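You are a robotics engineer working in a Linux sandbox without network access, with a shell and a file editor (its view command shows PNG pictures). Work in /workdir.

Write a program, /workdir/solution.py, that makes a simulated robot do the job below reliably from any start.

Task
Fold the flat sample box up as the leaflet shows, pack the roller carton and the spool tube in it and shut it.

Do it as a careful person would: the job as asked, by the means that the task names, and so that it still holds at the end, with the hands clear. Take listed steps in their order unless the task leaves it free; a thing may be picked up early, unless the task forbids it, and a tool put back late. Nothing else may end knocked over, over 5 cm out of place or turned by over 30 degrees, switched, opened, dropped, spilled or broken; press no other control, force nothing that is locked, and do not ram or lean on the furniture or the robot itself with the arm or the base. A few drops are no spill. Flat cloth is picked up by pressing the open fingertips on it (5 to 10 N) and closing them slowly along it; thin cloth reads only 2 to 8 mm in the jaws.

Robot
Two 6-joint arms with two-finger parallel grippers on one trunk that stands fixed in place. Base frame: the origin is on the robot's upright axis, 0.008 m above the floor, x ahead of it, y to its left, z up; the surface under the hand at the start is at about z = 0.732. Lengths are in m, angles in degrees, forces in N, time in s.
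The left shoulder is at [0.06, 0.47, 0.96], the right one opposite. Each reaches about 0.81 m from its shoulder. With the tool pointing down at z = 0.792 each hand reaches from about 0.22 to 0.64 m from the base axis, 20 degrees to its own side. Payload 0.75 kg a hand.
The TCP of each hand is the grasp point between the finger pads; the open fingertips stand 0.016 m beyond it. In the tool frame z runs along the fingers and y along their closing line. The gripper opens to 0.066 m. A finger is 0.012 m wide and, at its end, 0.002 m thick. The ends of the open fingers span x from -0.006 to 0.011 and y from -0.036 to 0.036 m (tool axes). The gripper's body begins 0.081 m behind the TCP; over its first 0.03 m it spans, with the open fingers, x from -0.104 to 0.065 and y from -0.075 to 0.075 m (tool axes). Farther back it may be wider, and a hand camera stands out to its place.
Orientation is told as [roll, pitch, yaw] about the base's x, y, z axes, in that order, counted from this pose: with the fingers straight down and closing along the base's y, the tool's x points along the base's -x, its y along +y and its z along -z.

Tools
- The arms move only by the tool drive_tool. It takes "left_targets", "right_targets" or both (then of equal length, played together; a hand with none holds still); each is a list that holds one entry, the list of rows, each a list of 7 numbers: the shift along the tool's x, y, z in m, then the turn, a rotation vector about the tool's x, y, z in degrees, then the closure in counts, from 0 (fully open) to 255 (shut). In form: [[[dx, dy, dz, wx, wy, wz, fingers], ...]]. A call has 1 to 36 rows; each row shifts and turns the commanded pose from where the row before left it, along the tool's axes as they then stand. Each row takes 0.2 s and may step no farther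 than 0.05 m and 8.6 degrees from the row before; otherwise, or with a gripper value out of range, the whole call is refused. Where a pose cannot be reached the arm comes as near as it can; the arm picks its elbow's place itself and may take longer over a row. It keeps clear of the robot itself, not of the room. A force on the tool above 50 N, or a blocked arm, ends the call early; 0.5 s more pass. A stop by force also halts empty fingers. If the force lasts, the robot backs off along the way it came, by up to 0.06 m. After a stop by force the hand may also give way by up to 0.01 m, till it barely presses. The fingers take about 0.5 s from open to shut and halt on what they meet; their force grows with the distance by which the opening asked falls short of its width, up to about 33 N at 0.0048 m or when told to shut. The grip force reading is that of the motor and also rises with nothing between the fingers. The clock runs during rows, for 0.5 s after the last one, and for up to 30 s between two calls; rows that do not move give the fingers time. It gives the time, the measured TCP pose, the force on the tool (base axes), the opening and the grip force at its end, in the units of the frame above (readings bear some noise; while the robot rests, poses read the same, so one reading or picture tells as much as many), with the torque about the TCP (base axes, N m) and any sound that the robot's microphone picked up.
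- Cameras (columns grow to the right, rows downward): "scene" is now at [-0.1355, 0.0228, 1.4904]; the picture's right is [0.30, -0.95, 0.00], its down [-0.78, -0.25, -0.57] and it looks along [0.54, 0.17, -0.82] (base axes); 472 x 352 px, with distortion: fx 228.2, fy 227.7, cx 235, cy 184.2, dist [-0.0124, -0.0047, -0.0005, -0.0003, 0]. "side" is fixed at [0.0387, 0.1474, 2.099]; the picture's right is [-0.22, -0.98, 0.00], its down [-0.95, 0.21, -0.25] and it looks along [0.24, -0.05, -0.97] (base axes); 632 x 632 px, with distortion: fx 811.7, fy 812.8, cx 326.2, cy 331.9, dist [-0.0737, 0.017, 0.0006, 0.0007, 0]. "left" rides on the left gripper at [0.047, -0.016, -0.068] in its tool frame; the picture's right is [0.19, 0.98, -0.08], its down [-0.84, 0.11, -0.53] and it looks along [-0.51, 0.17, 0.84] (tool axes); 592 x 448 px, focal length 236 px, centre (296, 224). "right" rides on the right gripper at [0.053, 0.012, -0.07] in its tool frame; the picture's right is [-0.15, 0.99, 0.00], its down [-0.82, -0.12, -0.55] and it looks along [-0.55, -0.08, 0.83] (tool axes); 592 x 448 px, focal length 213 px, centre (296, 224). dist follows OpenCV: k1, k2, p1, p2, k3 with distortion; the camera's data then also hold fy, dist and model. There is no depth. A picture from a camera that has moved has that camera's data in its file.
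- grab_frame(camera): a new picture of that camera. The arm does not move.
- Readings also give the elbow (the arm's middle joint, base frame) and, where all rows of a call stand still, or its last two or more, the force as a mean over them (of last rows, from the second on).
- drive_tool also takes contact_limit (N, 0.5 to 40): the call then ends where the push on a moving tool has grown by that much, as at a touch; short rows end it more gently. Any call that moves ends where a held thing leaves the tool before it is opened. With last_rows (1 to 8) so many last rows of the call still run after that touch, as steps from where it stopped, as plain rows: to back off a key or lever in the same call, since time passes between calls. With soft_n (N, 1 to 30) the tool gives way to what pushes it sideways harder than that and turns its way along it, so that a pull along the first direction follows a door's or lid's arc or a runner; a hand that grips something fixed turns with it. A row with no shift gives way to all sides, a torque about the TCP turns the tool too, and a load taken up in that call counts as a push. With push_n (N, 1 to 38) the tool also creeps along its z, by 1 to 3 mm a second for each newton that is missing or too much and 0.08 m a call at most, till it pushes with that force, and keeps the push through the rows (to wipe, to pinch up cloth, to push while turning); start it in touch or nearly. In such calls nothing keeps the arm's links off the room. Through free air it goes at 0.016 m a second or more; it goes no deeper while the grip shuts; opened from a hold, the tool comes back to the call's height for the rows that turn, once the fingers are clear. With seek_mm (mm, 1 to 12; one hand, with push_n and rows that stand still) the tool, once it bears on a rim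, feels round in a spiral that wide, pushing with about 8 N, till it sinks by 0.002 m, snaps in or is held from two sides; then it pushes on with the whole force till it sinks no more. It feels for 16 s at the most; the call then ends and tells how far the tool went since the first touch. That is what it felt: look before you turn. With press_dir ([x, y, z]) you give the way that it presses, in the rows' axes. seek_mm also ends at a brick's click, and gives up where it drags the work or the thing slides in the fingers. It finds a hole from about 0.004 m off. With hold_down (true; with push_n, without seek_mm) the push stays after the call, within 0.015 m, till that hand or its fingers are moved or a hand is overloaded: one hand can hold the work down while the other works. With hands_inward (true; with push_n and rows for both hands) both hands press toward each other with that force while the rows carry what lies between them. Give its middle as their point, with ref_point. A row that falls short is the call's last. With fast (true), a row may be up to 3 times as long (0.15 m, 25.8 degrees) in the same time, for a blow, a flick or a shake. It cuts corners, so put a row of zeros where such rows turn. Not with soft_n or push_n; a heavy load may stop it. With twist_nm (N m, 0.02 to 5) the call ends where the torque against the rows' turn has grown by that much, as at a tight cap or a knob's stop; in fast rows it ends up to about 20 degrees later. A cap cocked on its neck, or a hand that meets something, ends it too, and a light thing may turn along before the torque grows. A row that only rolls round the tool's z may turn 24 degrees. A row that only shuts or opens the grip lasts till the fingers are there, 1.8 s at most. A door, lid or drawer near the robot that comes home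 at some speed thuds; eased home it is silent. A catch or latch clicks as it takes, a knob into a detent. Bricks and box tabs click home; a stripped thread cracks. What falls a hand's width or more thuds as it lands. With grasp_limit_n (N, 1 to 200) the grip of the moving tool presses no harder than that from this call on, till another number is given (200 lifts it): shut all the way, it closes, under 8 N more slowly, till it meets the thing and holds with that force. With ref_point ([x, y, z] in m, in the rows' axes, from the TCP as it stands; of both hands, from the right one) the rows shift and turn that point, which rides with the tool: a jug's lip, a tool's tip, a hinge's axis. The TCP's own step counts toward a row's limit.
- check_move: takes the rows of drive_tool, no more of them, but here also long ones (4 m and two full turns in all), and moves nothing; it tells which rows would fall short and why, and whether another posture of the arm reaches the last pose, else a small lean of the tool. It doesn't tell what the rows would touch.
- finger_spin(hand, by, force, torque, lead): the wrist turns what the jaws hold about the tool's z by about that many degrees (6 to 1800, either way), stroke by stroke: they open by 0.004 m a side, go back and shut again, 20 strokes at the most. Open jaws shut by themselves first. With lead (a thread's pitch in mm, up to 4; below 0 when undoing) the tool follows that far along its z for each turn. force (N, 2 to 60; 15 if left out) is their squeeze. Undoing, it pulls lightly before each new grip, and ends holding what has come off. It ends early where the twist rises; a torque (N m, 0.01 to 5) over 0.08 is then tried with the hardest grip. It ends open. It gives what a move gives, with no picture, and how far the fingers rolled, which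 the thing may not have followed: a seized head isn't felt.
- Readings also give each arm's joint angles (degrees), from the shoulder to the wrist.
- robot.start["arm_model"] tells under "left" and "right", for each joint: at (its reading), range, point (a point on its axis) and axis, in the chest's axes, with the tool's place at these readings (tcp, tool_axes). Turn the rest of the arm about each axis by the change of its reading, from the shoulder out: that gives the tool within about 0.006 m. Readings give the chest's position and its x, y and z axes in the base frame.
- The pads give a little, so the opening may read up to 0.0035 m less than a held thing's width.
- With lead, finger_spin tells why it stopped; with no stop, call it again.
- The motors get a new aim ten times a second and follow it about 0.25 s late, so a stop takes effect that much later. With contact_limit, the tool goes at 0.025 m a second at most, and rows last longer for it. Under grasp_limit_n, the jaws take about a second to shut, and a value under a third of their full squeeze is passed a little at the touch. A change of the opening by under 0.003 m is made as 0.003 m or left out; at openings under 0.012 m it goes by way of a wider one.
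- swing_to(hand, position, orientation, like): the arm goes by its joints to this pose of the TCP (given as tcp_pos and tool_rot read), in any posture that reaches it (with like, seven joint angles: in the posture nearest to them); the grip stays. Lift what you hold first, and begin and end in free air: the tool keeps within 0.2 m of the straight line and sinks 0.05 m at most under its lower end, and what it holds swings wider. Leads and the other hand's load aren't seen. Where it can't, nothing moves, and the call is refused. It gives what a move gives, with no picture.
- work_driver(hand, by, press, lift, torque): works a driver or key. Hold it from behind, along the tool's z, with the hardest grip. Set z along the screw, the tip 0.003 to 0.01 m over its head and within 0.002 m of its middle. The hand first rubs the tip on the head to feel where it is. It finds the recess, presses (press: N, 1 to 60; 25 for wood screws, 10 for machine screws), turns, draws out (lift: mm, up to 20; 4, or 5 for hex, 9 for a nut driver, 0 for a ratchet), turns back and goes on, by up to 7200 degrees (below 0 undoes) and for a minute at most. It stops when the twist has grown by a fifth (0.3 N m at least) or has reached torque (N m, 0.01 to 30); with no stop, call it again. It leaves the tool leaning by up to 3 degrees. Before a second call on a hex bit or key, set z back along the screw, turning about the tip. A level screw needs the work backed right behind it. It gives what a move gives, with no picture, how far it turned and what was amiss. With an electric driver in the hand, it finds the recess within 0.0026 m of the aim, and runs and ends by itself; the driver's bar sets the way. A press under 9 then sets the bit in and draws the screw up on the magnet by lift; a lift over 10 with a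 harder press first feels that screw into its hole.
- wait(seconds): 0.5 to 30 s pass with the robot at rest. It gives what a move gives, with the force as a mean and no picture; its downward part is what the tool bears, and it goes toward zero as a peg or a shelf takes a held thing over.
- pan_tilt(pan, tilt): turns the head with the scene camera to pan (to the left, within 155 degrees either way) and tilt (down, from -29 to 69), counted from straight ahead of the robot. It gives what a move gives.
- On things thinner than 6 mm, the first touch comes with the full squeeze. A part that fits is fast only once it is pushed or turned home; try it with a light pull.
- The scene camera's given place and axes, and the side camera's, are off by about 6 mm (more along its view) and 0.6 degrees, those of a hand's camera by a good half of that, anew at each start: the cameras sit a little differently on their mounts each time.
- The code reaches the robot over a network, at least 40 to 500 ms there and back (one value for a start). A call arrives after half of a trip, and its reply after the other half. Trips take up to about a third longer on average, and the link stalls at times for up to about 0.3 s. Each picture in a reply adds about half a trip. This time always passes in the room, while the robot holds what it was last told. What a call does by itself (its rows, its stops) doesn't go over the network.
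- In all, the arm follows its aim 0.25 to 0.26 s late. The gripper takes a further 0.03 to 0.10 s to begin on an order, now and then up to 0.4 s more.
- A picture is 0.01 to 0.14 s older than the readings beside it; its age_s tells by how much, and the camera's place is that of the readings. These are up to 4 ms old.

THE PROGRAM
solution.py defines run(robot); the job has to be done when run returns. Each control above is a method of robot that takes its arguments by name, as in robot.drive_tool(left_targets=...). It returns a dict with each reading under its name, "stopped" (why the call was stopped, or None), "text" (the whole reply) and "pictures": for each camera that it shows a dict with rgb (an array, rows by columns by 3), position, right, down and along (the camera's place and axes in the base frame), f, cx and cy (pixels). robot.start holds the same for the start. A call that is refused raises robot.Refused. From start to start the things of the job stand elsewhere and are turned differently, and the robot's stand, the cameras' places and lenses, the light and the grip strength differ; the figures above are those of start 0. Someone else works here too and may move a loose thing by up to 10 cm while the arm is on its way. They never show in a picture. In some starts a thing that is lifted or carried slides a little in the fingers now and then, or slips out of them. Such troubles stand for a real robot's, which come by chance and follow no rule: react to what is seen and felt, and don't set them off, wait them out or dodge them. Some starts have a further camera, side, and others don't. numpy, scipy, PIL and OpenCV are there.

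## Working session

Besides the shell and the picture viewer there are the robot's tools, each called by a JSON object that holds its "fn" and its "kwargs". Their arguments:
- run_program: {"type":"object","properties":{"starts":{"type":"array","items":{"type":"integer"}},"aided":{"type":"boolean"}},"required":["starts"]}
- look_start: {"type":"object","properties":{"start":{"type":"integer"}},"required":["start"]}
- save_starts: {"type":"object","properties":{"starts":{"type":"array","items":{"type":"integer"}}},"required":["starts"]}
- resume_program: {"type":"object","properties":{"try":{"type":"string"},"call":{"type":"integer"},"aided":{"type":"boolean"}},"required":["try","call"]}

Start 0 reads:
t: 0.0
left_tcp_pos: [0.3645, 0.4469, 0.979]
left_tool_rot: [0.0, 0.9, 0.0]
left_force: [-0.4, 0.2, 0.0]
left_torque: [0.0, -0.03, -0.04]
left_gripper_width: 0.066
left_grasp_force: 0.1
left_joint angles: [4.3, -7.2, 0.0, 114.0, 0.1, 74.2, 4.2]
left_elbow: [0.0809, 0.4678, 1.265]
right_tcp_pos: [0.2867, 0.0201, 0.9353]
right_tool_rot: [-1.0, 0.5, 0.2]
right_force: [0.5, -0.4, 0.2]
right_torque: [-0.04, 0.02, -0.03]
right_gripper_width: 0.066
right_grasp_force: 0.0
right_joint angles: [65.2, 41.7, 0.0, 50.1, 0.1, 89.3, 64.9]
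right_elbow: [0.1629, -0.249, 1.144]
chest position: [0.0001, -0.0001, 0.9599]
chest axes: [[1.0, 0.0, 0.0], [0.0, 1.0, 0.0], [0.0, 0.0, 1.0]]
head pan, tilt: [17.6, 55.3]
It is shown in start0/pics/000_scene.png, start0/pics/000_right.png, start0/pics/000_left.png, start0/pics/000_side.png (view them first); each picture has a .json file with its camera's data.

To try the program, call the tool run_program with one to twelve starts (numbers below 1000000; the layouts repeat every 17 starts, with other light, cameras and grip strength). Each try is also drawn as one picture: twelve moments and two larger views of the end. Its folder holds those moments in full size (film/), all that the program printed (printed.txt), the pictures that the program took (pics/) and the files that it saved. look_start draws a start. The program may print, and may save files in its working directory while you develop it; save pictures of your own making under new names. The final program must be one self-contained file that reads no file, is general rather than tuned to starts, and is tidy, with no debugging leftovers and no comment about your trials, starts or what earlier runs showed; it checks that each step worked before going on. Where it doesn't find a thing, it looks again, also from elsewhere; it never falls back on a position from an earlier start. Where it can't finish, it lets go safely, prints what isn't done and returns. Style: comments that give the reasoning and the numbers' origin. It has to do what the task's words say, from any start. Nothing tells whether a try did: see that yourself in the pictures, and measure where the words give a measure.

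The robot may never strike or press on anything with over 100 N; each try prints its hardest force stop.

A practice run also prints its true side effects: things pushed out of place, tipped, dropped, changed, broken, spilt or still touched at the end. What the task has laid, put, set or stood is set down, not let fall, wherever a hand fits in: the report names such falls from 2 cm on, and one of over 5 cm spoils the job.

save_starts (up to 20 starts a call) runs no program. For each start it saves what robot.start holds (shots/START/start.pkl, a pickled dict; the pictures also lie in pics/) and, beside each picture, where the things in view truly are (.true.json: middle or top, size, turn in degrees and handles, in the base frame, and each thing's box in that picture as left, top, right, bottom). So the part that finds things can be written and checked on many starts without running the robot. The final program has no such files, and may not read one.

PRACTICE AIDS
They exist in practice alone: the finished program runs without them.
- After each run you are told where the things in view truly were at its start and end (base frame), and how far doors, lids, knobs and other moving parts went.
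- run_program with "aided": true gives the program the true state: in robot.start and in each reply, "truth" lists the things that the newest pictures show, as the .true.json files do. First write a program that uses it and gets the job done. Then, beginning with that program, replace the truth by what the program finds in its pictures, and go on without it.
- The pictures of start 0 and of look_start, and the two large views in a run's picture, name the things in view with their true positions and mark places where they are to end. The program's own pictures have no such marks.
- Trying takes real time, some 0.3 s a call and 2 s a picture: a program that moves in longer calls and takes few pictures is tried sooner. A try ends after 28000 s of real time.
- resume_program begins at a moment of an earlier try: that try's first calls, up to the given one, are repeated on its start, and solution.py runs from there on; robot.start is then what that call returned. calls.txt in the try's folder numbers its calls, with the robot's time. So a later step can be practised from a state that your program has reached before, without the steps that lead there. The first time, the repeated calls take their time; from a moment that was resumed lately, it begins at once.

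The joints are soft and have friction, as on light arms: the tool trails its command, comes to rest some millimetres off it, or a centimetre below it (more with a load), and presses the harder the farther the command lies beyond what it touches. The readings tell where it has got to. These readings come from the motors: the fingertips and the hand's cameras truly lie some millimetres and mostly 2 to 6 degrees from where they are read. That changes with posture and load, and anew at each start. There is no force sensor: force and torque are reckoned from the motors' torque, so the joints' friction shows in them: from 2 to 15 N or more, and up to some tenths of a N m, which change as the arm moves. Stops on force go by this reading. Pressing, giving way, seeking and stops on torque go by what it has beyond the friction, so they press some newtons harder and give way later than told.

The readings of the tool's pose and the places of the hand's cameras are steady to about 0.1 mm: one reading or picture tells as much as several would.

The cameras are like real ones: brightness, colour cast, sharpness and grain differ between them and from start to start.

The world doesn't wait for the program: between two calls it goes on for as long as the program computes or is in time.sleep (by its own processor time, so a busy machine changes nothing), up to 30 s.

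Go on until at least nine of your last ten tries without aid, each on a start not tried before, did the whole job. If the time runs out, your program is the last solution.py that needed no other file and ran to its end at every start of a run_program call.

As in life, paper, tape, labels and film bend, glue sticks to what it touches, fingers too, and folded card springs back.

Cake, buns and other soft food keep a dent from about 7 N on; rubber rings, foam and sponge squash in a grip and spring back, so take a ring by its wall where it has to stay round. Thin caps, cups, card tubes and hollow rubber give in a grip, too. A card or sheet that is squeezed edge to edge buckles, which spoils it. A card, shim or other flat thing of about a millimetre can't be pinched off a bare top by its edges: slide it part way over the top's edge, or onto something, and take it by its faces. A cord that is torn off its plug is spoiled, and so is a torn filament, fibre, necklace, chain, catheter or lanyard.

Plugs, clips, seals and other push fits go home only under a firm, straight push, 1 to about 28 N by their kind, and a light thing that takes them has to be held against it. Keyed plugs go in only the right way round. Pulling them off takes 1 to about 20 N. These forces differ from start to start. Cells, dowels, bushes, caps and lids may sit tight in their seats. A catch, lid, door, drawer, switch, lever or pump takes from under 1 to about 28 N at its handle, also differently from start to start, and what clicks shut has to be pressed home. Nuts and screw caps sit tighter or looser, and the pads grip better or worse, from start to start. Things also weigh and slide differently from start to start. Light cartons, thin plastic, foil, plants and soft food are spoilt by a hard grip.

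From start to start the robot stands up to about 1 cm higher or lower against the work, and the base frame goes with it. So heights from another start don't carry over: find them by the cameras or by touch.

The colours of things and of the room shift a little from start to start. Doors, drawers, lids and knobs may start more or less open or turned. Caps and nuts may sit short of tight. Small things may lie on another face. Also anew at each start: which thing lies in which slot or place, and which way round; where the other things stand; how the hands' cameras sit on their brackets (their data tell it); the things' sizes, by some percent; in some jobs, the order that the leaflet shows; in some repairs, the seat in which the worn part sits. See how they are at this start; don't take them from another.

```bash
cd /workdir; ls -laR . | head -50; for f in start0/pics/*.json; do echo $f; cat $f; echo; done; nproc; free -g; python3 -V
```

```text
.:
total 16
drwxr-xr-x  4 agent agent 4096 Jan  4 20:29 .
drwxr-xr-x 22 root  root  4096 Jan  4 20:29 ..
drwxr-xr-x  2 agent agent 4096 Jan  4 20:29 pics
drwxr-xr-x  3 agent agent 4096 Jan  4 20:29 start0

./pics:
total 8
drwxr-xr-x 2 agent agent 4096 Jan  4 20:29 .
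drwxr-xr-x 4 agent agent 4096 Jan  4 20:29 ..

./start0:
total 12
drwxr-xr-x 3 agent agent 4096 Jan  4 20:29 .
drwxr-xr-x 4 agent agent 4096 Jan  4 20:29 ..
drwxr-xr-x 2 agent agent 4096 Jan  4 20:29 pics

./start0/pics:
total 1532
drwxr-xr-x 2 agent agent   4096 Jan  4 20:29 .
drwxr-xr-x 3 agent agent   4096 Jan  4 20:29 ..
-rw-r--r-- 1 agent agent    198 Jan  1  1970 000_left.json
-rw-r--r-- 1 agent agent 295616 Jan  1  1970 000_left.png
-rw-r--r-- 1 agent agent    198 Jan  1  1970 000_right.json
-rw-r--r-- 1 agent agent 390475 Jan  1  1970 000_right.png
-rw-r--r-- 1 agent agent    279 Jan  1  1970 000_scene.json
-rw-r--r-- 1 agent agent 233109 Jan  1  1970 000_scene.png
-rw-r--r-- 1 agent agent    275 Jan  1  1970 000_side.json
-rw-r--r-- 1 agent agent 617832 Jan  1  1970 000_side.png
start0/pics/000_left.json
{"position": [0.3188, 0.4325, 1.0485], "right": [-0.1843, 0.9792, 0.0841], "down": [0.8452, 0.1142, 0.5222], "along": [0.5018, 0.1672, -0.8486], "f": 236.5, "cx": 296.0, "cy": 224.0, "age_s": 0.031}
start0/pics/000_right.json
{"position": [0.2333, 0.0328, 1.0049], "right": [0.1424, 0.9896, -0.0166], "down": [0.828, -0.1098, 0.5499], "along": [0.5424, -0.092, -0.8351], "f": 212.6, "cx": 296.0, "cy": 224.0, "age_s": 0.017}
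start0/pics/000_scene.json
{"position": [-0.1355, 0.0228, 1.4904], "right": [0.3029, -0.953, 0.0], "down": [-0.7838, -0.2491, -0.5688], "along": [0.5421, 0.1723, -0.8225], "f": 228.2, "cx": 235.0, "cy": 184.2, "fy": 227.7, "dist": [-0.0124, -0.0047, -0.0005, -0.0003, 0], "model": "radial", "age_s": 0.023}
start0/pics/000_side.json
{"position": [0.0387, 0.1474, 2.099], "right": [-0.2166, -0.9763, 0.0], "down": [-0.9451, 0.2097, -0.2505], "along": [0.2445, -0.0542, -0.9681], "f": 811.7, "cx": 326.2, "cy": 331.9, "fy": 812.8, "dist": [-0.0737, 0.017, 0.0006, 0.0007, 0], "model": "radial", "age_s": 0.097}
2
               total        used        free      shared  buff/cache   available
Mem:               3           0           3           0           0           3
Swap:              0           0           0
Python 3.13.15
```

View /workdir/start0/pics/000_scene.png

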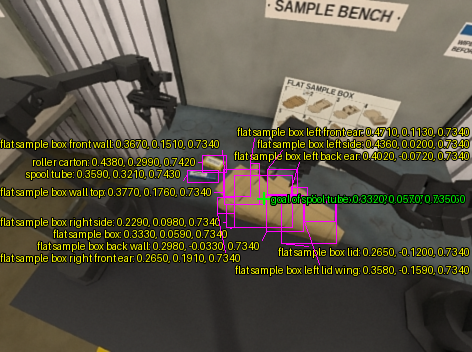

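View /workdir/start0/pics/000_right.png

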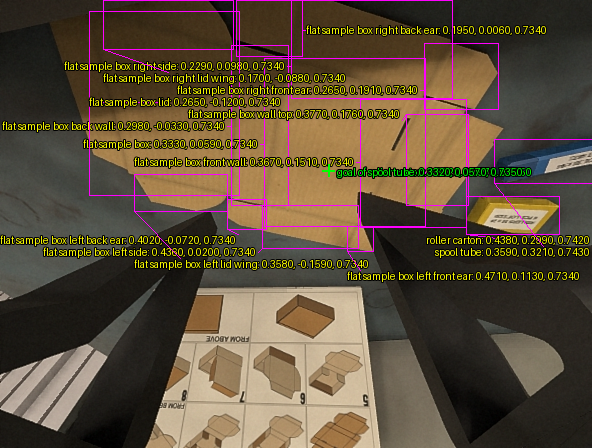

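View /workdir/start0/pics/000_left.png

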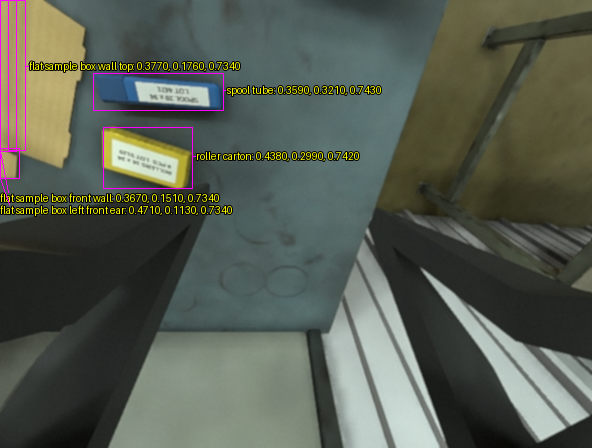

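View /workdir/start0/pics/000_side.png

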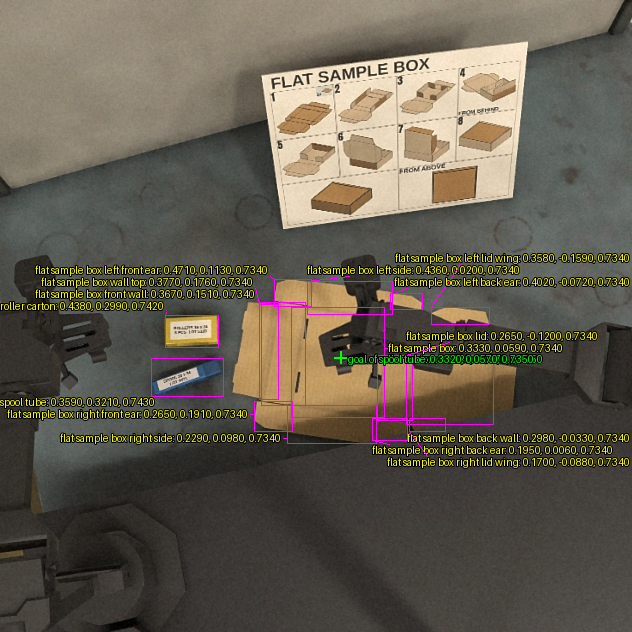

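{"fn": "save_starts", "kwargs": {"starts": [0,1,2,3,4,5,6,7,8,9,10,11,12,13,14,15,16]}}

```text
shots/0: start.pkl, pics/000_scene.true.json, pics/000_right.true.json, pics/000_left.true.json, pics/000_side.true.json
shots/1: start.pkl, pics/000_scene.true.json, pics/000_right.true.json, pics/000_left.true.json, pics/000_side.true.json
shots/2: start.pkl, pics/000_scene.true.json, pics/000_right.true.json, pics/000_left.true.json, pics/000_side.true.json
shots/3: start.pkl, pics/000_scene.true.json, pics/000_right.true.json, pics/000_left.true.json, pics/000_side.true.json
shots/4: start.pkl, pics/000_scene.true.json, pics/000_right.true.json, pics/000_left.true.json, pics/000_side.true.json
shots/5: start.pkl, pics/000_scene.true.json, pics/000_right.true.json, pics/000_left.true.json, pics/000_side.true.json
shots/6: start.pkl, pics/000_scene.true.json, pics/000_right.true.json, pics/000_left.true.json, pics/000_side.true.json
shots/7: start.pkl, pics/000_scene.true.json, pics/000_right.true.json, pics/000_left.true.json, pics/000_side.true.json
shots/8: start.pkl, pics/000_scene.true.json, pics/000_right.true.json, pics/000_left.true.json, pics/000_side.true.json
shots/9: start.pkl, pics/000_scene.true.json, pics/000_right.true.json, pics/000_left.true.json, pics/000_side.true.json
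shots/10: start.pkl, pics/000_scene.true.json, pics/000_right.true.json, pics/000_left.true.json, pics/000_side.true.json
shots/11: start.pkl, pics/000_scene.true.json, pics/000_right.true.json, pics/000_left.true.json, pics/000_side.true.json
shots/12: start.pkl, pics/000_scene.true.json, pics/000_right.true.json, pics/000_left.true.json, pics/000_side.true.json
shots/13: start.pkl, pics/000_scene.true.json, pics/000_right.true.json, pics/000_left.true.json, pics/000_side.true.json
shots/14: start.pkl, pics/000_scene.true.json, pics/000_right.true.json, pics/000_left.true.json, pics/000_side.true.json
shots/15: start.pkl, pics/000_scene.true.json, pics/000_right.true.json, pics/000_left.true.json, pics/000_side.true.json
shots/16: start.pkl, pics/000_scene.true.json, pics/000_right.true.json, pics/000_left.true.json, pics/000_side.true.json
```

```bash
cd /workdir; ls -R shots | head -40; cat shots/0/pics/*scene*.true.json
```

```text
shots:
0
1
10
11
12
13
14
15
16
2
3
4
5
6
7
8
9

shots/0:
pics
start.pkl

shots/0/pics:
000_left.json
000_left.png
000_left.true.json
000_right.json
000_right.png
000_right.true.json
000_scene.json
000_scene.png
000_scene.true.json
000_side.json
000_side.png
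000_side.true.json

shots/1:
pics
start.pkl
{"time_s": 0.0, "things": [{"name": "flat sample box", "centre": [0.333, 0.059, 0.734], "size": [0.173, 0.148, 0.003], "yaw": 159.0, "tilt": 0, "foot_top_z": [0.732, 0.735], "box": [234, 175, 292, 227]}, {"name": "roller carton", "centre": [0.438, 0.299, 0.742], "size": [0.09, 0.046, 0.02], "yaw": -99.0, "tilt": 0, "foot_top_z": [0.732, 0.752], "box": [202, 155, 226, 172]}, {"name": "flat sample box inside", "top": [0.332, 0.057, 0.735], "size": [0.146, 0.111], "yaw": 159.0}, {"name": "spool tube", "centre": [0.359, 0.321, 0.743], "size": [0.12, 0.024, 0.022], "yaw": -82.0, "tilt": 0, "foot_top_z": [0.732, 0.754], "box": [187, 170, 218, 182]}, {"name": "flat sample box back wall", "centre": [0.298, -0.033, 0.734], "moves": "turns", "axis": [-0.94, 0.35, 0.0], "pivot": [0.307, -0.011, 0.734], "now": -0.0, "shut_open": [90.0, 0.0], "box": [266, 195, 303, 231]}, {"name": "flat sample box right back ear", "centre": [0.195, 0.006, 0.734], "handles": [[0.192, -0.014, 0.734]], "moves": "turns", "axis": [-0.94, 0.35, 0.0], "pivot": [0.204, 0.032, 0.734], "now": 0.0, "shut_open": [90.0, 0.0]}, {"name": "flat sample box right side", "centre": [0.229, 0.098, 0.734], "moves": "turns", "axis": [0.35, 0.94, 0.0], "pivot": [0.252, 0.089, 0.734], "now": 0.0, "shut_open": [90.0, 0.0], "box": [226, 204, 266, 227]}, {"name": "flat sample box lid", "centre": [0.265, -0.12, 0.734], "moves": "turns", "axis": [-0.94, 0.35, 0.0], "pivot": [0.29, -0.056, 0.734], "now": 0.0, "shut_open": [90.0, 0.0], "box": [281, 202, 336, 243]}, {"name": "flat sample box left back ear", "centre": [0.402, -0.072, 0.734], "handles": [[0.385, -0.088, 0.734]], "moves": "turns", "axis": [-0.94, 0.35, 0.0], "pivot": [0.412, -0.047, 0.734], "now": 0.0, "shut_open": [90.0, 0.0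], "box": [291, 187, 307, 202]}, {"name": "flat sample box left side", "centre": [0.436, 0.02, 0.734], "moves": "turns", "axis": [-0.35, -0.94, 0.0], "pivot": [0.414, 0.028, 0.734], "now": 0.0, "shut_open": [90.0, 0.0], "box": [267, 169, 297, 194]}, {"name": "flat sample box front wall", "centre": [0.367, 0.151, 0.734], "moves": "turns", "axis": [0.94, -0.35, 0.0], "pivot": [0.359, 0.128, 0.734], "now": -0.0, "shut_open": [90.0, 0.0], "box": [224, 169, 259, 204]}, {"name": "flat sample box right lid wing", "centre": [0.17, -0.088, 0.734], "handles": [[0.154, -0.093, 0.734]], "moves": "turns", "axis": [0.35, 0.94, 0.0], "pivot": [0.188, -0.091, 0.734], "now": 0.0, "shut_open": [90.0, 0.0]}, {"name": "flat sample box right front ear", "centre": [0.265, 0.191, 0.734], "handles": [[0.277, 0.211, 0.734]], "moves": "turns", "axis": [0.94, -0.35, 0.0], "pivot": [0.254, 0.164, 0.734], "now": -0.0, "shut_open": [90.0, 0.0], "box": [217, 197, 234, 213]}, {"name": "flat sample box wall top", "centre": [0.377, 0.176, 0.734], "moves": "turns", "axis": [0.94, -0.35, 0.0], "pivot": [0.376, 0.173, 0.734], "now": -0.0, "shut_open": [90.0, 0.0], "box": [223, 169, 250, 196]}, {"name": "flat sample box left lid wing", "centre": [0.358, -0.159, 0.734], "handles": [[0.367, -0.174, 0.734]], "moves": "turns", "axis": [-0.35, -0.94, 0.0], "pivot": [0.342, -0.149, 0.734], "now": 0.0, "shut_open": [90.0, 0.0], "box": [304, 201, 335, 221]}, {"name": "flat sample box left front ear", "centre": [0.471, 0.113, 0.734], "handles": [[0.47, 0.138, 0.734]], "moves": "turns", "axis": [0.94, -0.35, 0.0], "pivot": [0.462, 0.085, 0.734], "now": -0.0, "shut_open": [90.0, 0.0], "box": [250, 163, 259, 175]}]}
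```

```bash
cd /workdir; cat > tools_show.py <<'E'
import pickle,json,glob,sys
import numpy as np
s=pickle.load(open('shots/0/start.pkl','rb'))
for k,v in s.items():
    if k=='pictures':
        for c,p in v.items(): print(c,{a:(b if a!='rgb' else b.shape) for a,b in p.items()})
    else: print(k,':',v)
th={}
for f in glob.glob('shots/0/pics/*.true.json'):
    for t in json.load(open(f))['things']:
        t.pop('box',None); th[t['name']]=t
for t in th.values(): print(t)
for i in range(17):
    th={}
    for f in glob.glob(f'shots/{i}/pics/*.true.json'):
        for t in json.load(open(f))['things']:
            t.pop('box',None); th[t['name']]=t
    print(i,len(th),[ (n[:6],th[n].get('centre',th[n].get('top')),th[n]['size'],th[n]['yaw']) for n in ['flat sample box','flat sample box inside','roller carton','spool tube'] if n in th], [n for n in th if not n.startswith('flat')])
E
python3 tools_show.py; pip list 2>/dev/null
```

```text
stopped : None
text : t: 0.0
left_tcp_pos: [0.3645, 0.4469, 0.979]
left_tool_rot: [0.0, 0.9, 0.0]
left_force: [-0.4, 0.2, 0.0]
left_torque: [0.0, -0.03, -0.04]
left_gripper_width: 0.066
left_grasp_force: 0.1
left_joint angles: [4.3, -7.2, 0.0, 114.0, 0.1, 74.2, 4.2]
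left_elbow: [0.0809, 0.4678, 1.265]
right_tcp_pos: [0.2867, 0.0201, 0.9353]
right_tool_rot: [-1.0, 0.5, 0.2]
right_force: [0.5, -0.4, 0.2]
right_torque: [-0.04, 0.02, -0.03]
right_gripper_width: 0.066
right_grasp_force: 0.0
right_joint angles: [65.2, 41.7, 0.0, 50.1, 0.1, 89.3, 64.9]
right_elbow: [0.1629, -0.249, 1.144]
chest position: [0.0001, -0.0001, 0.9599]
chest axes: [[1.0, 0.0, 0.0], [0.0, 1.0, 0.0], [0.0, 0.0, 1.0]]
head pan, tilt: [17.6, 55.3]
t : 0.0
left_tcp_pos : [0.3645, 0.4469, 0.979]
left_tool_rot : [0.0, 0.9, 0.0]
left_force : [-0.4, 0.2, 0.0]
left_torque : [0.0, -0.03, -0.04]
left_gripper_width : 0.066
left_grasp_force : 0.1
left_joint angles : [4.3, -7.2, 0.0, 114.0, 0.1, 74.2, 4.2]
left_elbow : [0.0809, 0.4678, 1.265]
right_tcp_pos : [0.2867, 0.0201, 0.9353]
right_tool_rot : [-1.0, 0.5, 0.2]
right_force : [0.5, -0.4, 0.2]
right_torque : [-0.04, 0.02, -0.03]
right_gripper_width : 0.066
right_grasp_force : 0.0
right_joint angles : [65.2, 41.7, 0.0, 50.1, 0.1, 89.3, 64.9]
right_elbow : [0.1629, -0.249, 1.144]
chest position : [0.0001, -0.0001, 0.9599]
chest axes : [[1.0, 0.0, 0.0], [0.0, 1.0, 0.0], [0.0, 0.0, 1.0]]
head pan, tilt : [17.6, 55.3]
scene {'position': array([-0.1355,  0.0228,  1.4904]), 'right': array([ 0.3029, -0.953 ,  0.    ]), 'down': array([-0.7838, -0.2491, -0.5688]), 'along': array([ 0.5421,  0.1723, -0.8225]), 'f': 228.2, 'cx': 235.0, 'cy': 184.2, 'fy': 227.7, 'dist': array([-0.0124, -0.0047, -0.0005, -0.0003,  0.    ]), 'model': 'radial', 'age_s': 0.023, 'rgb': (352, 472, 3)}
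right {'position': array([0.2333, 0.0328, 1.0049]), 'right': array([ 0.1424,  0.9896, -0.0166]), 'down': array([ 0.828 , -0.1098,  0.5499]), 'along': array([ 0.5424, -0.092 , -0.8351]), 'f': 212.6, 'cx': 296.0, 'cy': 224.0, 'age_s': 0.017, 'rgb': (448, 592, 3)}
left {'position': array([0.3188, 0.4325, 1.0485]), 'right': array([-0.1843,  0.9792,  0.0841]), 'down': array([0.8452, 0.1142, 0.5222]), 'along': array([ 0.5018,  0.1672, -0.8486]), 'f': 236.5, 'cx': 296.0, 'cy': 224.0, 'age_s': 0.031, 'rgb': (448, 592, 3)}
side {'position': array([0.0387, 0.1474, 2.099 ]), 'right': array([-0.2166, -0.9763,  0.    ]), 'down': array([-0.9451,  0.2097, -0.2505]), 'along': array([ 0.2445, -0.0542, -0.9681]), 'f': 811.7, 'cx': 326.2, 'cy': 331.9, 'fy': 812.8, 'dist': array([-0.0737,  0.017 ,  0.0006,  0.0007,  0.    ]), 'model': 'radial', 'age_s': 0.097, 'rgb': (632, 632, 3)}
arm_model : {'left': {'at': [4.28, -7.24, 0.0, 113.97, 0.07, 74.2, 4.19], 'range': [[-175.0, 175.0], [-104.0, 70.0], [0.0, 0.0], [2.0, 178.0], [-175.0, 175.0], [-105.0, 126.0], [-175.0, 175.0]], 'point': [[0.06, 0.47, -0.048], [0.06, 0.47, 0.0], [0.06, 0.47, 0.0], [0.0812, 0.4684, 0.3051], [0.2722, 0.4541, 0.2475], [0.3677, 0.447, 0.2187], [0.366, 0.447, 0.114]], 'axis': [[0.0, 0.0, -1.0], [0.0746, 0.9972, 0.0], [0.0, 0.0, 0.0], [0.0746, 0.9972, 0.0], [-0.955, 0.0715, 0.2879], [0.0743, 0.9972, -0.0011], [0.0163, -0.0001, 0.9999]], 'slides': [False, False, False, False, False, False, False], 'tcp': [0.3645, 0.447, 0.019], 'tool_axes': [[-0.9999, 0.0004, 0.0155], [0.0004, 1.0, 0.0001], [-0.0155, 0.0001, -0.9999]]}, 'right': {'at': [65.16, 41.69, 0.0, 50.1, 0.07, 89.31, 64.9], 'range': [[-175.0, 175.0], [-104.0, 70.0], [0.0, 0.0], [2.0, 178.0], [-175.0, 175.0], [-105.0, 126.0], [-175.0, 175.0]], 'point': [[0.06, -0.47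, -0.0481], [0.06, -0.47, 0.0], [0.06, -0.47, 0.0], [0.1625, -0.2486, 0.1844], [0.2465, -0.0672, 0.1781], [0.2885, 0.0235, 0.175], [0.2875, 0.0217, 0.0703]], 'axis': [[0.0, 0.0, 1.0], [-0.9075, 0.4201, 0.0], [0.0, 0.0, 0.0], [-0.9075, 0.4201, 0.0], [0.4199, 0.907, -0.0313], [-0.9075, 0.4201, 0.0012], [-0.0092, -0.0171, -0.9998]], 'slides': [False, False, False, False, False, False, False], 'tcp': [0.2867, 0.0201, -0.0247], 'tool_axes': [[-1.0, -0.0036, 0.0085], [-0.0038, 0.9998, -0.0171], [-0.0084, -0.0171, -0.9998]]}}
{'name': 'flat sample box', 'centre': [0.333, 0.059, 0.734], 'size': [0.173, 0.148, 0.003], 'yaw': 159.0, 'tilt': 0, 'foot_top_z': [0.732, 0.735]}
{'name': 'roller carton', 'centre': [0.438, 0.299, 0.742], 'size': [0.09, 0.046, 0.02], 'yaw': -99.0, 'tilt': 0, 'foot_top_z': [0.732, 0.752]}
{'name': 'flat sample box inside', 'top': [0.332, 0.057, 0.735], 'size': [0.146, 0.111], 'yaw': 159.0}
{'name': 'spool tube', 'centre': [0.359, 0.321, 0.743], 'size': [0.12, 0.024, 0.022], 'yaw': -82.0, 'tilt': 0, 'foot_top_z': [0.732, 0.754]}
{'name': 'flat sample box back wall', 'centre': [0.298, -0.033, 0.734], 'moves': 'turns', 'axis': [-0.94, 0.35, 0.0], 'pivot': [0.307, -0.011, 0.734], 'now': -0.0, 'shut_open': [90.0, 0.0]}
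{'name': 'flat sample box right back ear', 'centre': [0.195, 0.006, 0.734], 'handles': [[0.192, -0.014, 0.734]], 'moves': 'turns', 'axis': [-0.94, 0.35, 0.0], 'pivot': [0.204, 0.032, 0.734], 'now': 0.0, 'shut_open': [90.0, 0.0]}
{'name': 'flat sample box right side', 'centre': [0.229, 0.098, 0.734], 'moves': 'turns', 'axis': [0.35, 0.94, 0.0], 'pivot': [0.252, 0.089, 0.734], 'now': 0.0, 'shut_open': [90.0, 0.0]}
{'name': 'flat sample box lid', 'centre': [0.265, -0.12, 0.734], 'moves': 'turns', 'axis': [-0.94, 0.35, 0.0], 'pivot': [0.29, -0.056, 0.734], 'now': 0.0, 'shut_open': [90.0, 0.0]}
{'name': 'flat sample box left back ear', 'centre': [0.402, -0.072, 0.734], 'handles': [[0.385, -0.088, 0.734]], 'moves': 'turns', 'axis': [-0.94, 0.35, 0.0], 'pivot': [0.412, -0.047, 0.734], 'now': 0.0, 'shut_open': [90.0, 0.0]}
{'name': 'flat sample box left side', 'centre': [0.436, 0.02, 0.734], 'moves': 'turns', 'axis': [-0.35, -0.94, 0.0], 'pivot': [0.414, 0.028, 0.734], 'now': 0.0, 'shut_open': [90.0, 0.0]}
{'name': 'flat sample box front wall', 'centre': [0.367, 0.151, 0.734], 'moves': 'turns', 'axis': [0.94, -0.35, 0.0], 'pivot': [0.359, 0.128, 0.734], 'now': -0.0, 'shut_open': [90.0, 0.0]}
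{'name': 'flat sample box right lid wing', 'centre': [0.17, -0.088, 0.734], 'handles': [[0.154, -0.093, 0.734]], 'moves': 'turns', 'axis': [0.35, 0.94, 0.0], 'pivot': [0.188, -0.091, 0.734], 'now': 0.0, 'shut_open': [90.0, 0.0]}
{'name': 'flat sample box right front ear', 'centre': [0.265, 0.191, 0.734], 'handles': [[0.277, 0.211, 0.734]], 'moves': 'turns', 'axis': [0.94, -0.35, 0.0], 'pivot': [0.254, 0.164, 0.734], 'now': -0.0, 'shut_open': [90.0, 0.0]}
{'name': 'flat sample box wall top', 'centre': [0.377, 0.176, 0.734], 'moves': 'turns', 'axis': [0.94, -0.35, 0.0], 'pivot': [0.376, 0.173, 0.734], 'now': -0.0, 'shut_open': [90.0, 0.0]}
{'name': 'flat sample box left lid wing', 'centre': [0.358, -0.159, 0.734], 'handles': [[0.367, -0.174, 0.734]], 'moves': 'turns', 'axis': [-0.35, -0.94, 0.0], 'pivot': [0.342, -0.149, 0.734], 'now': 0.0, 'shut_open': [90.0, 0.0]}
{'name': 'flat sample box left front ear', 'centre': [0.471, 0.113, 0.734], 'handles': [[0.47, 0.138, 0.734]], 'moves': 'turns', 'axis': [0.94, -0.35, 0.0], 'pivot': [0.462, 0.085, 0.734], 'now': -0.0, 'shut_open': [90.0, 0.0]}
0 16 [('flat s', [0.333, 0.059, 0.734], [0.173, 0.148, 0.003], 159.0), ('flat s', [0.332, 0.057, 0.735], [0.146, 0.111], 159.0), ('roller', [0.438, 0.299, 0.742], [0.09, 0.046, 0.02], -99.0), ('spool ', [0.359, 0.321, 0.743], [0.12, 0.024, 0.022], -82.0)] ['roller carton', 'spool tube']
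1 16 [('flat s', [0.312, -0.116, 0.746], [0.173, 0.148, 0.003], 158.0), ('flat s', [0.311, -0.117, 0.747], [0.146, 0.111], 158.0), ('roller', [0.377, 0.145, 0.754], [0.09, 0.046, 0.02], 40.0), ('spool ', [0.547, 0.207, 0.755], [0.12, 0.024, 0.022], 34.0)] ['roller carton', 'spool tube']
2 16 [('flat s', [0.258, -0.182, 0.736], [0.173, 0.148, 0.003], 142.0), ('flat s', [0.257, -0.184, 0.737], [0.146, 0.111], 142.0), ('roller', [0.405, 0.094, 0.744], [0.09, 0.046, 0.02], -62.0), ('spool ', [0.468, -0.046, 0.745], [0.12, 0.024, 0.022], -165.0)] ['roller carton', 'spool tube', 'leaflet']
3 16 [('flat s', [0.3, -0.12, 0.751], [0.173, 0.148, 0.003], -163.0), ('flat s', [0.301, -0.121, 0.753], [0.146, 0.111], -163.0), ('roller', [0.47, 0.259, 0.76], [0.09, 0.046, 0.02], -135.0), ('spool ', [0.257, 0.238, 0.761], [0.12, 0.024, 0.022], 149.0)] ['roller carton', 'spool tube']
4 16 [('flat s', [0.46, -0.128, 0.734], [0.173, 0.148, 0.003], 157.0), ('flat s', [0.459, -0.129, 0.736], [0.146, 0.111], 157.0), ('roller', [0.532, 0.201, 0.743], [0.09, 0.046, 0.02], -63.0), ('spool ', [0.36, 0.198, 0.744], [0.12, 0.024, 0.022], -43.0)] ['roller carton', 'spool tube']
5 16 [('flat s', [0.332, -0.153, 0.734], [0.173, 0.148, 0.003], 119.0), ('flat s', [0.331, -0.154, 0.736], [0.146, 0.111], 119.0), ('roller', [0.582, 0.022, 0.743], [0.09, 0.046, 0.02], 58.0), ('spool ', [0.365, 0.123, 0.744], [0.12, 0.024, 0.022], -128.0)] ['roller carton', 'spool tube', 'leaflet']
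6 16 [('flat s', [0.322, -0.118, 0.741], [0.173, 0.148, 0.003], 164.0), ('flat s', [0.322, -0.119, 0.742], [0.146, 0.111], 164.0), ('roller', [0.449, 0.192, 0.749], [0.09, 0.046, 0.02], -133.0), ('spool ', [0.319, 0.207, 0.75], [0.12, 0.024, 0.022], 37.0)] ['roller carton', 'spool tube']
7 16 [('flat s', [0.479, -0.097, 0.737], [0.173, 0.148, 0.003], 176.0), ('flat s', [0.478, -0.099, 0.739], [0.146, 0.111], 176.0), ('roller', [0.63, 0.241, 0.746], [0.09, 0.046, 0.02], -93.0), ('spool ', [0.461, 0.215, 0.747], [0.12, 0.024, 0.022], -34.0)] ['roller carton', 'spool tube']
8 16 [('flat s', [0.4, -0.109, 0.75], [0.173, 0.148, 0.003], -169.0), ('flat s', [0.4, -0.111, 0.752], [0.146, 0.111], -169.0), ('roller', [0.566, 0.138, 0.759], [0.09, 0.046, 0.02], 32.0), ('spool ', [0.325, 0.176, 0.76], [0.12, 0.024, 0.022], 152.0)] ['roller carton', 'spool tube']
9 16 [('flat s', [0.461, -0.133, 0.743], [0.173, 0.148, 0.003], 167.0), ('flat s', [0.46, -0.134, 0.745], [0.146, 0.111], 167.0), ('roller', [0.554, 0.09, 0.752], [0.09, 0.046, 0.02], -32.0), ('spool ', [0.265, -0.004, 0.753], [0.12, 0.024, 0.022], 107.0)] ['roller carton', 'spool tube']
10 16 [('flat s', [0.424, -0.06, 0.74], [0.173, 0.148, 0.003], 171.0), ('flat s', [0.424, -0.062, 0.741], [0.146, 0.111], 171.0), ('roller', [0.443, 0.253, 0.748], [0.09, 0.046, 0.02], 38.0), ('spool ', [0.319, 0.177, 0.749], [0.12, 0.024, 0.022], 81.0)] ['roller carton', 'spool tube']
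11 16 [('flat s', [0.424, -0.187, 0.741], [0.173, 0.148, 0.003], 178.0), ('flat s', [0.424, -0.188, 0.743], [0.146, 0.111], 178.0), ('roller', [0.559, 0.043, 0.75], [0.09, 0.046, 0.02], -113.0), ('spool ', [0.341, 0.074, 0.751], [0.12, 0.024, 0.022], -58.0)] ['roller carton', 'spool tube', 'leaflet']
12 16 [('flat s', [0.304, -0.056, 0.746], [0.173, 0.148, 0.003], -166.0), ('flat s', [0.304, -0.058, 0.747], [0.146, 0.111], -166.0), ('roller', [0.398, 0.208, 0.754], [0.09, 0.046, 0.02], -25.0), ('spool ', [0.542, 0.172, 0.755], [0.12, 0.024, 0.022], 75.0)] ['roller carton', 'spool tube']
13 16 [('flat s', [0.42, -0.037, 0.735], [0.173, 0.148, 0.003], 148.0), ('flat s', [0.419, -0.038, 0.737], [0.146, 0.111], 148.0), ('roller', [0.435, 0.181, 0.744], [0.09, 0.046, 0.02], 43.0), ('spool ', [0.6, 0.228, 0.745], [0.12, 0.024, 0.022], 26.0)] ['roller carton', 'spool tube']
14 16 [('flat s', [0.321, 0.046, 0.736], [0.173, 0.148, 0.003], -170.0), ('flat s', [0.322, 0.044, 0.737], [0.146, 0.111], -170.0), ('roller', [0.463, 0.329, 0.744], [0.09, 0.046, 0.02], 140.0), ('spool ', [0.254, 0.284, 0.745], [0.12, 0.024, 0.022], -157.0)] ['roller carton', 'spool tube']
15 16 [('flat s', [0.48, 0.018, 0.751], [0.173, 0.148, 0.003], -177.0), ('flat s', [0.48, 0.016, 0.752], [0.146, 0.111], -177.0), ('roller', [0.578, 0.303, 0.759], [0.09, 0.046, 0.02], -54.0), ('spool ', [0.332, 0.272, 0.76], [0.12, 0.024, 0.022], -32.0)] ['roller carton', 'spool tube']
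16 16 [('flat s', [0.368, -0.003, 0.751], [0.173, 0.148, 0.003], -162.0), ('flat s', [0.368, -0.005, 0.753], [0.146, 0.111], -162.0), ('roller', [0.425, 0.213, 0.76], [0.09, 0.046, 0.02], 137.0), ('spool ', [0.297, 0.218, 0.761], [0.12, 0.024, 0.022], -178.0)] ['roller carton', 'spool tube']
```

```bash
cd /workdir; mkdir -p v; python3 -c "
import cv2,numpy as np
im=cv2.imread('shots/0/pics/000_side.png')
c=im[30:240,250:540]
cv2.imwrite('v/leaf.png',cv2.resize(c,None,fx=5,fy=5,interpolation=cv2.INTER_CUBIC))
ims=[cv2.resize(cv2.imread(f'shots/{i}/pics/000_scene.png'),(472,352)) for i in range(16)]
cv2.imwrite('v/scenes.png',np.vstack([np.hstack(ims[r*4:r*4+4]) for r in range(4)]))
"
```

```text
(no output)
```

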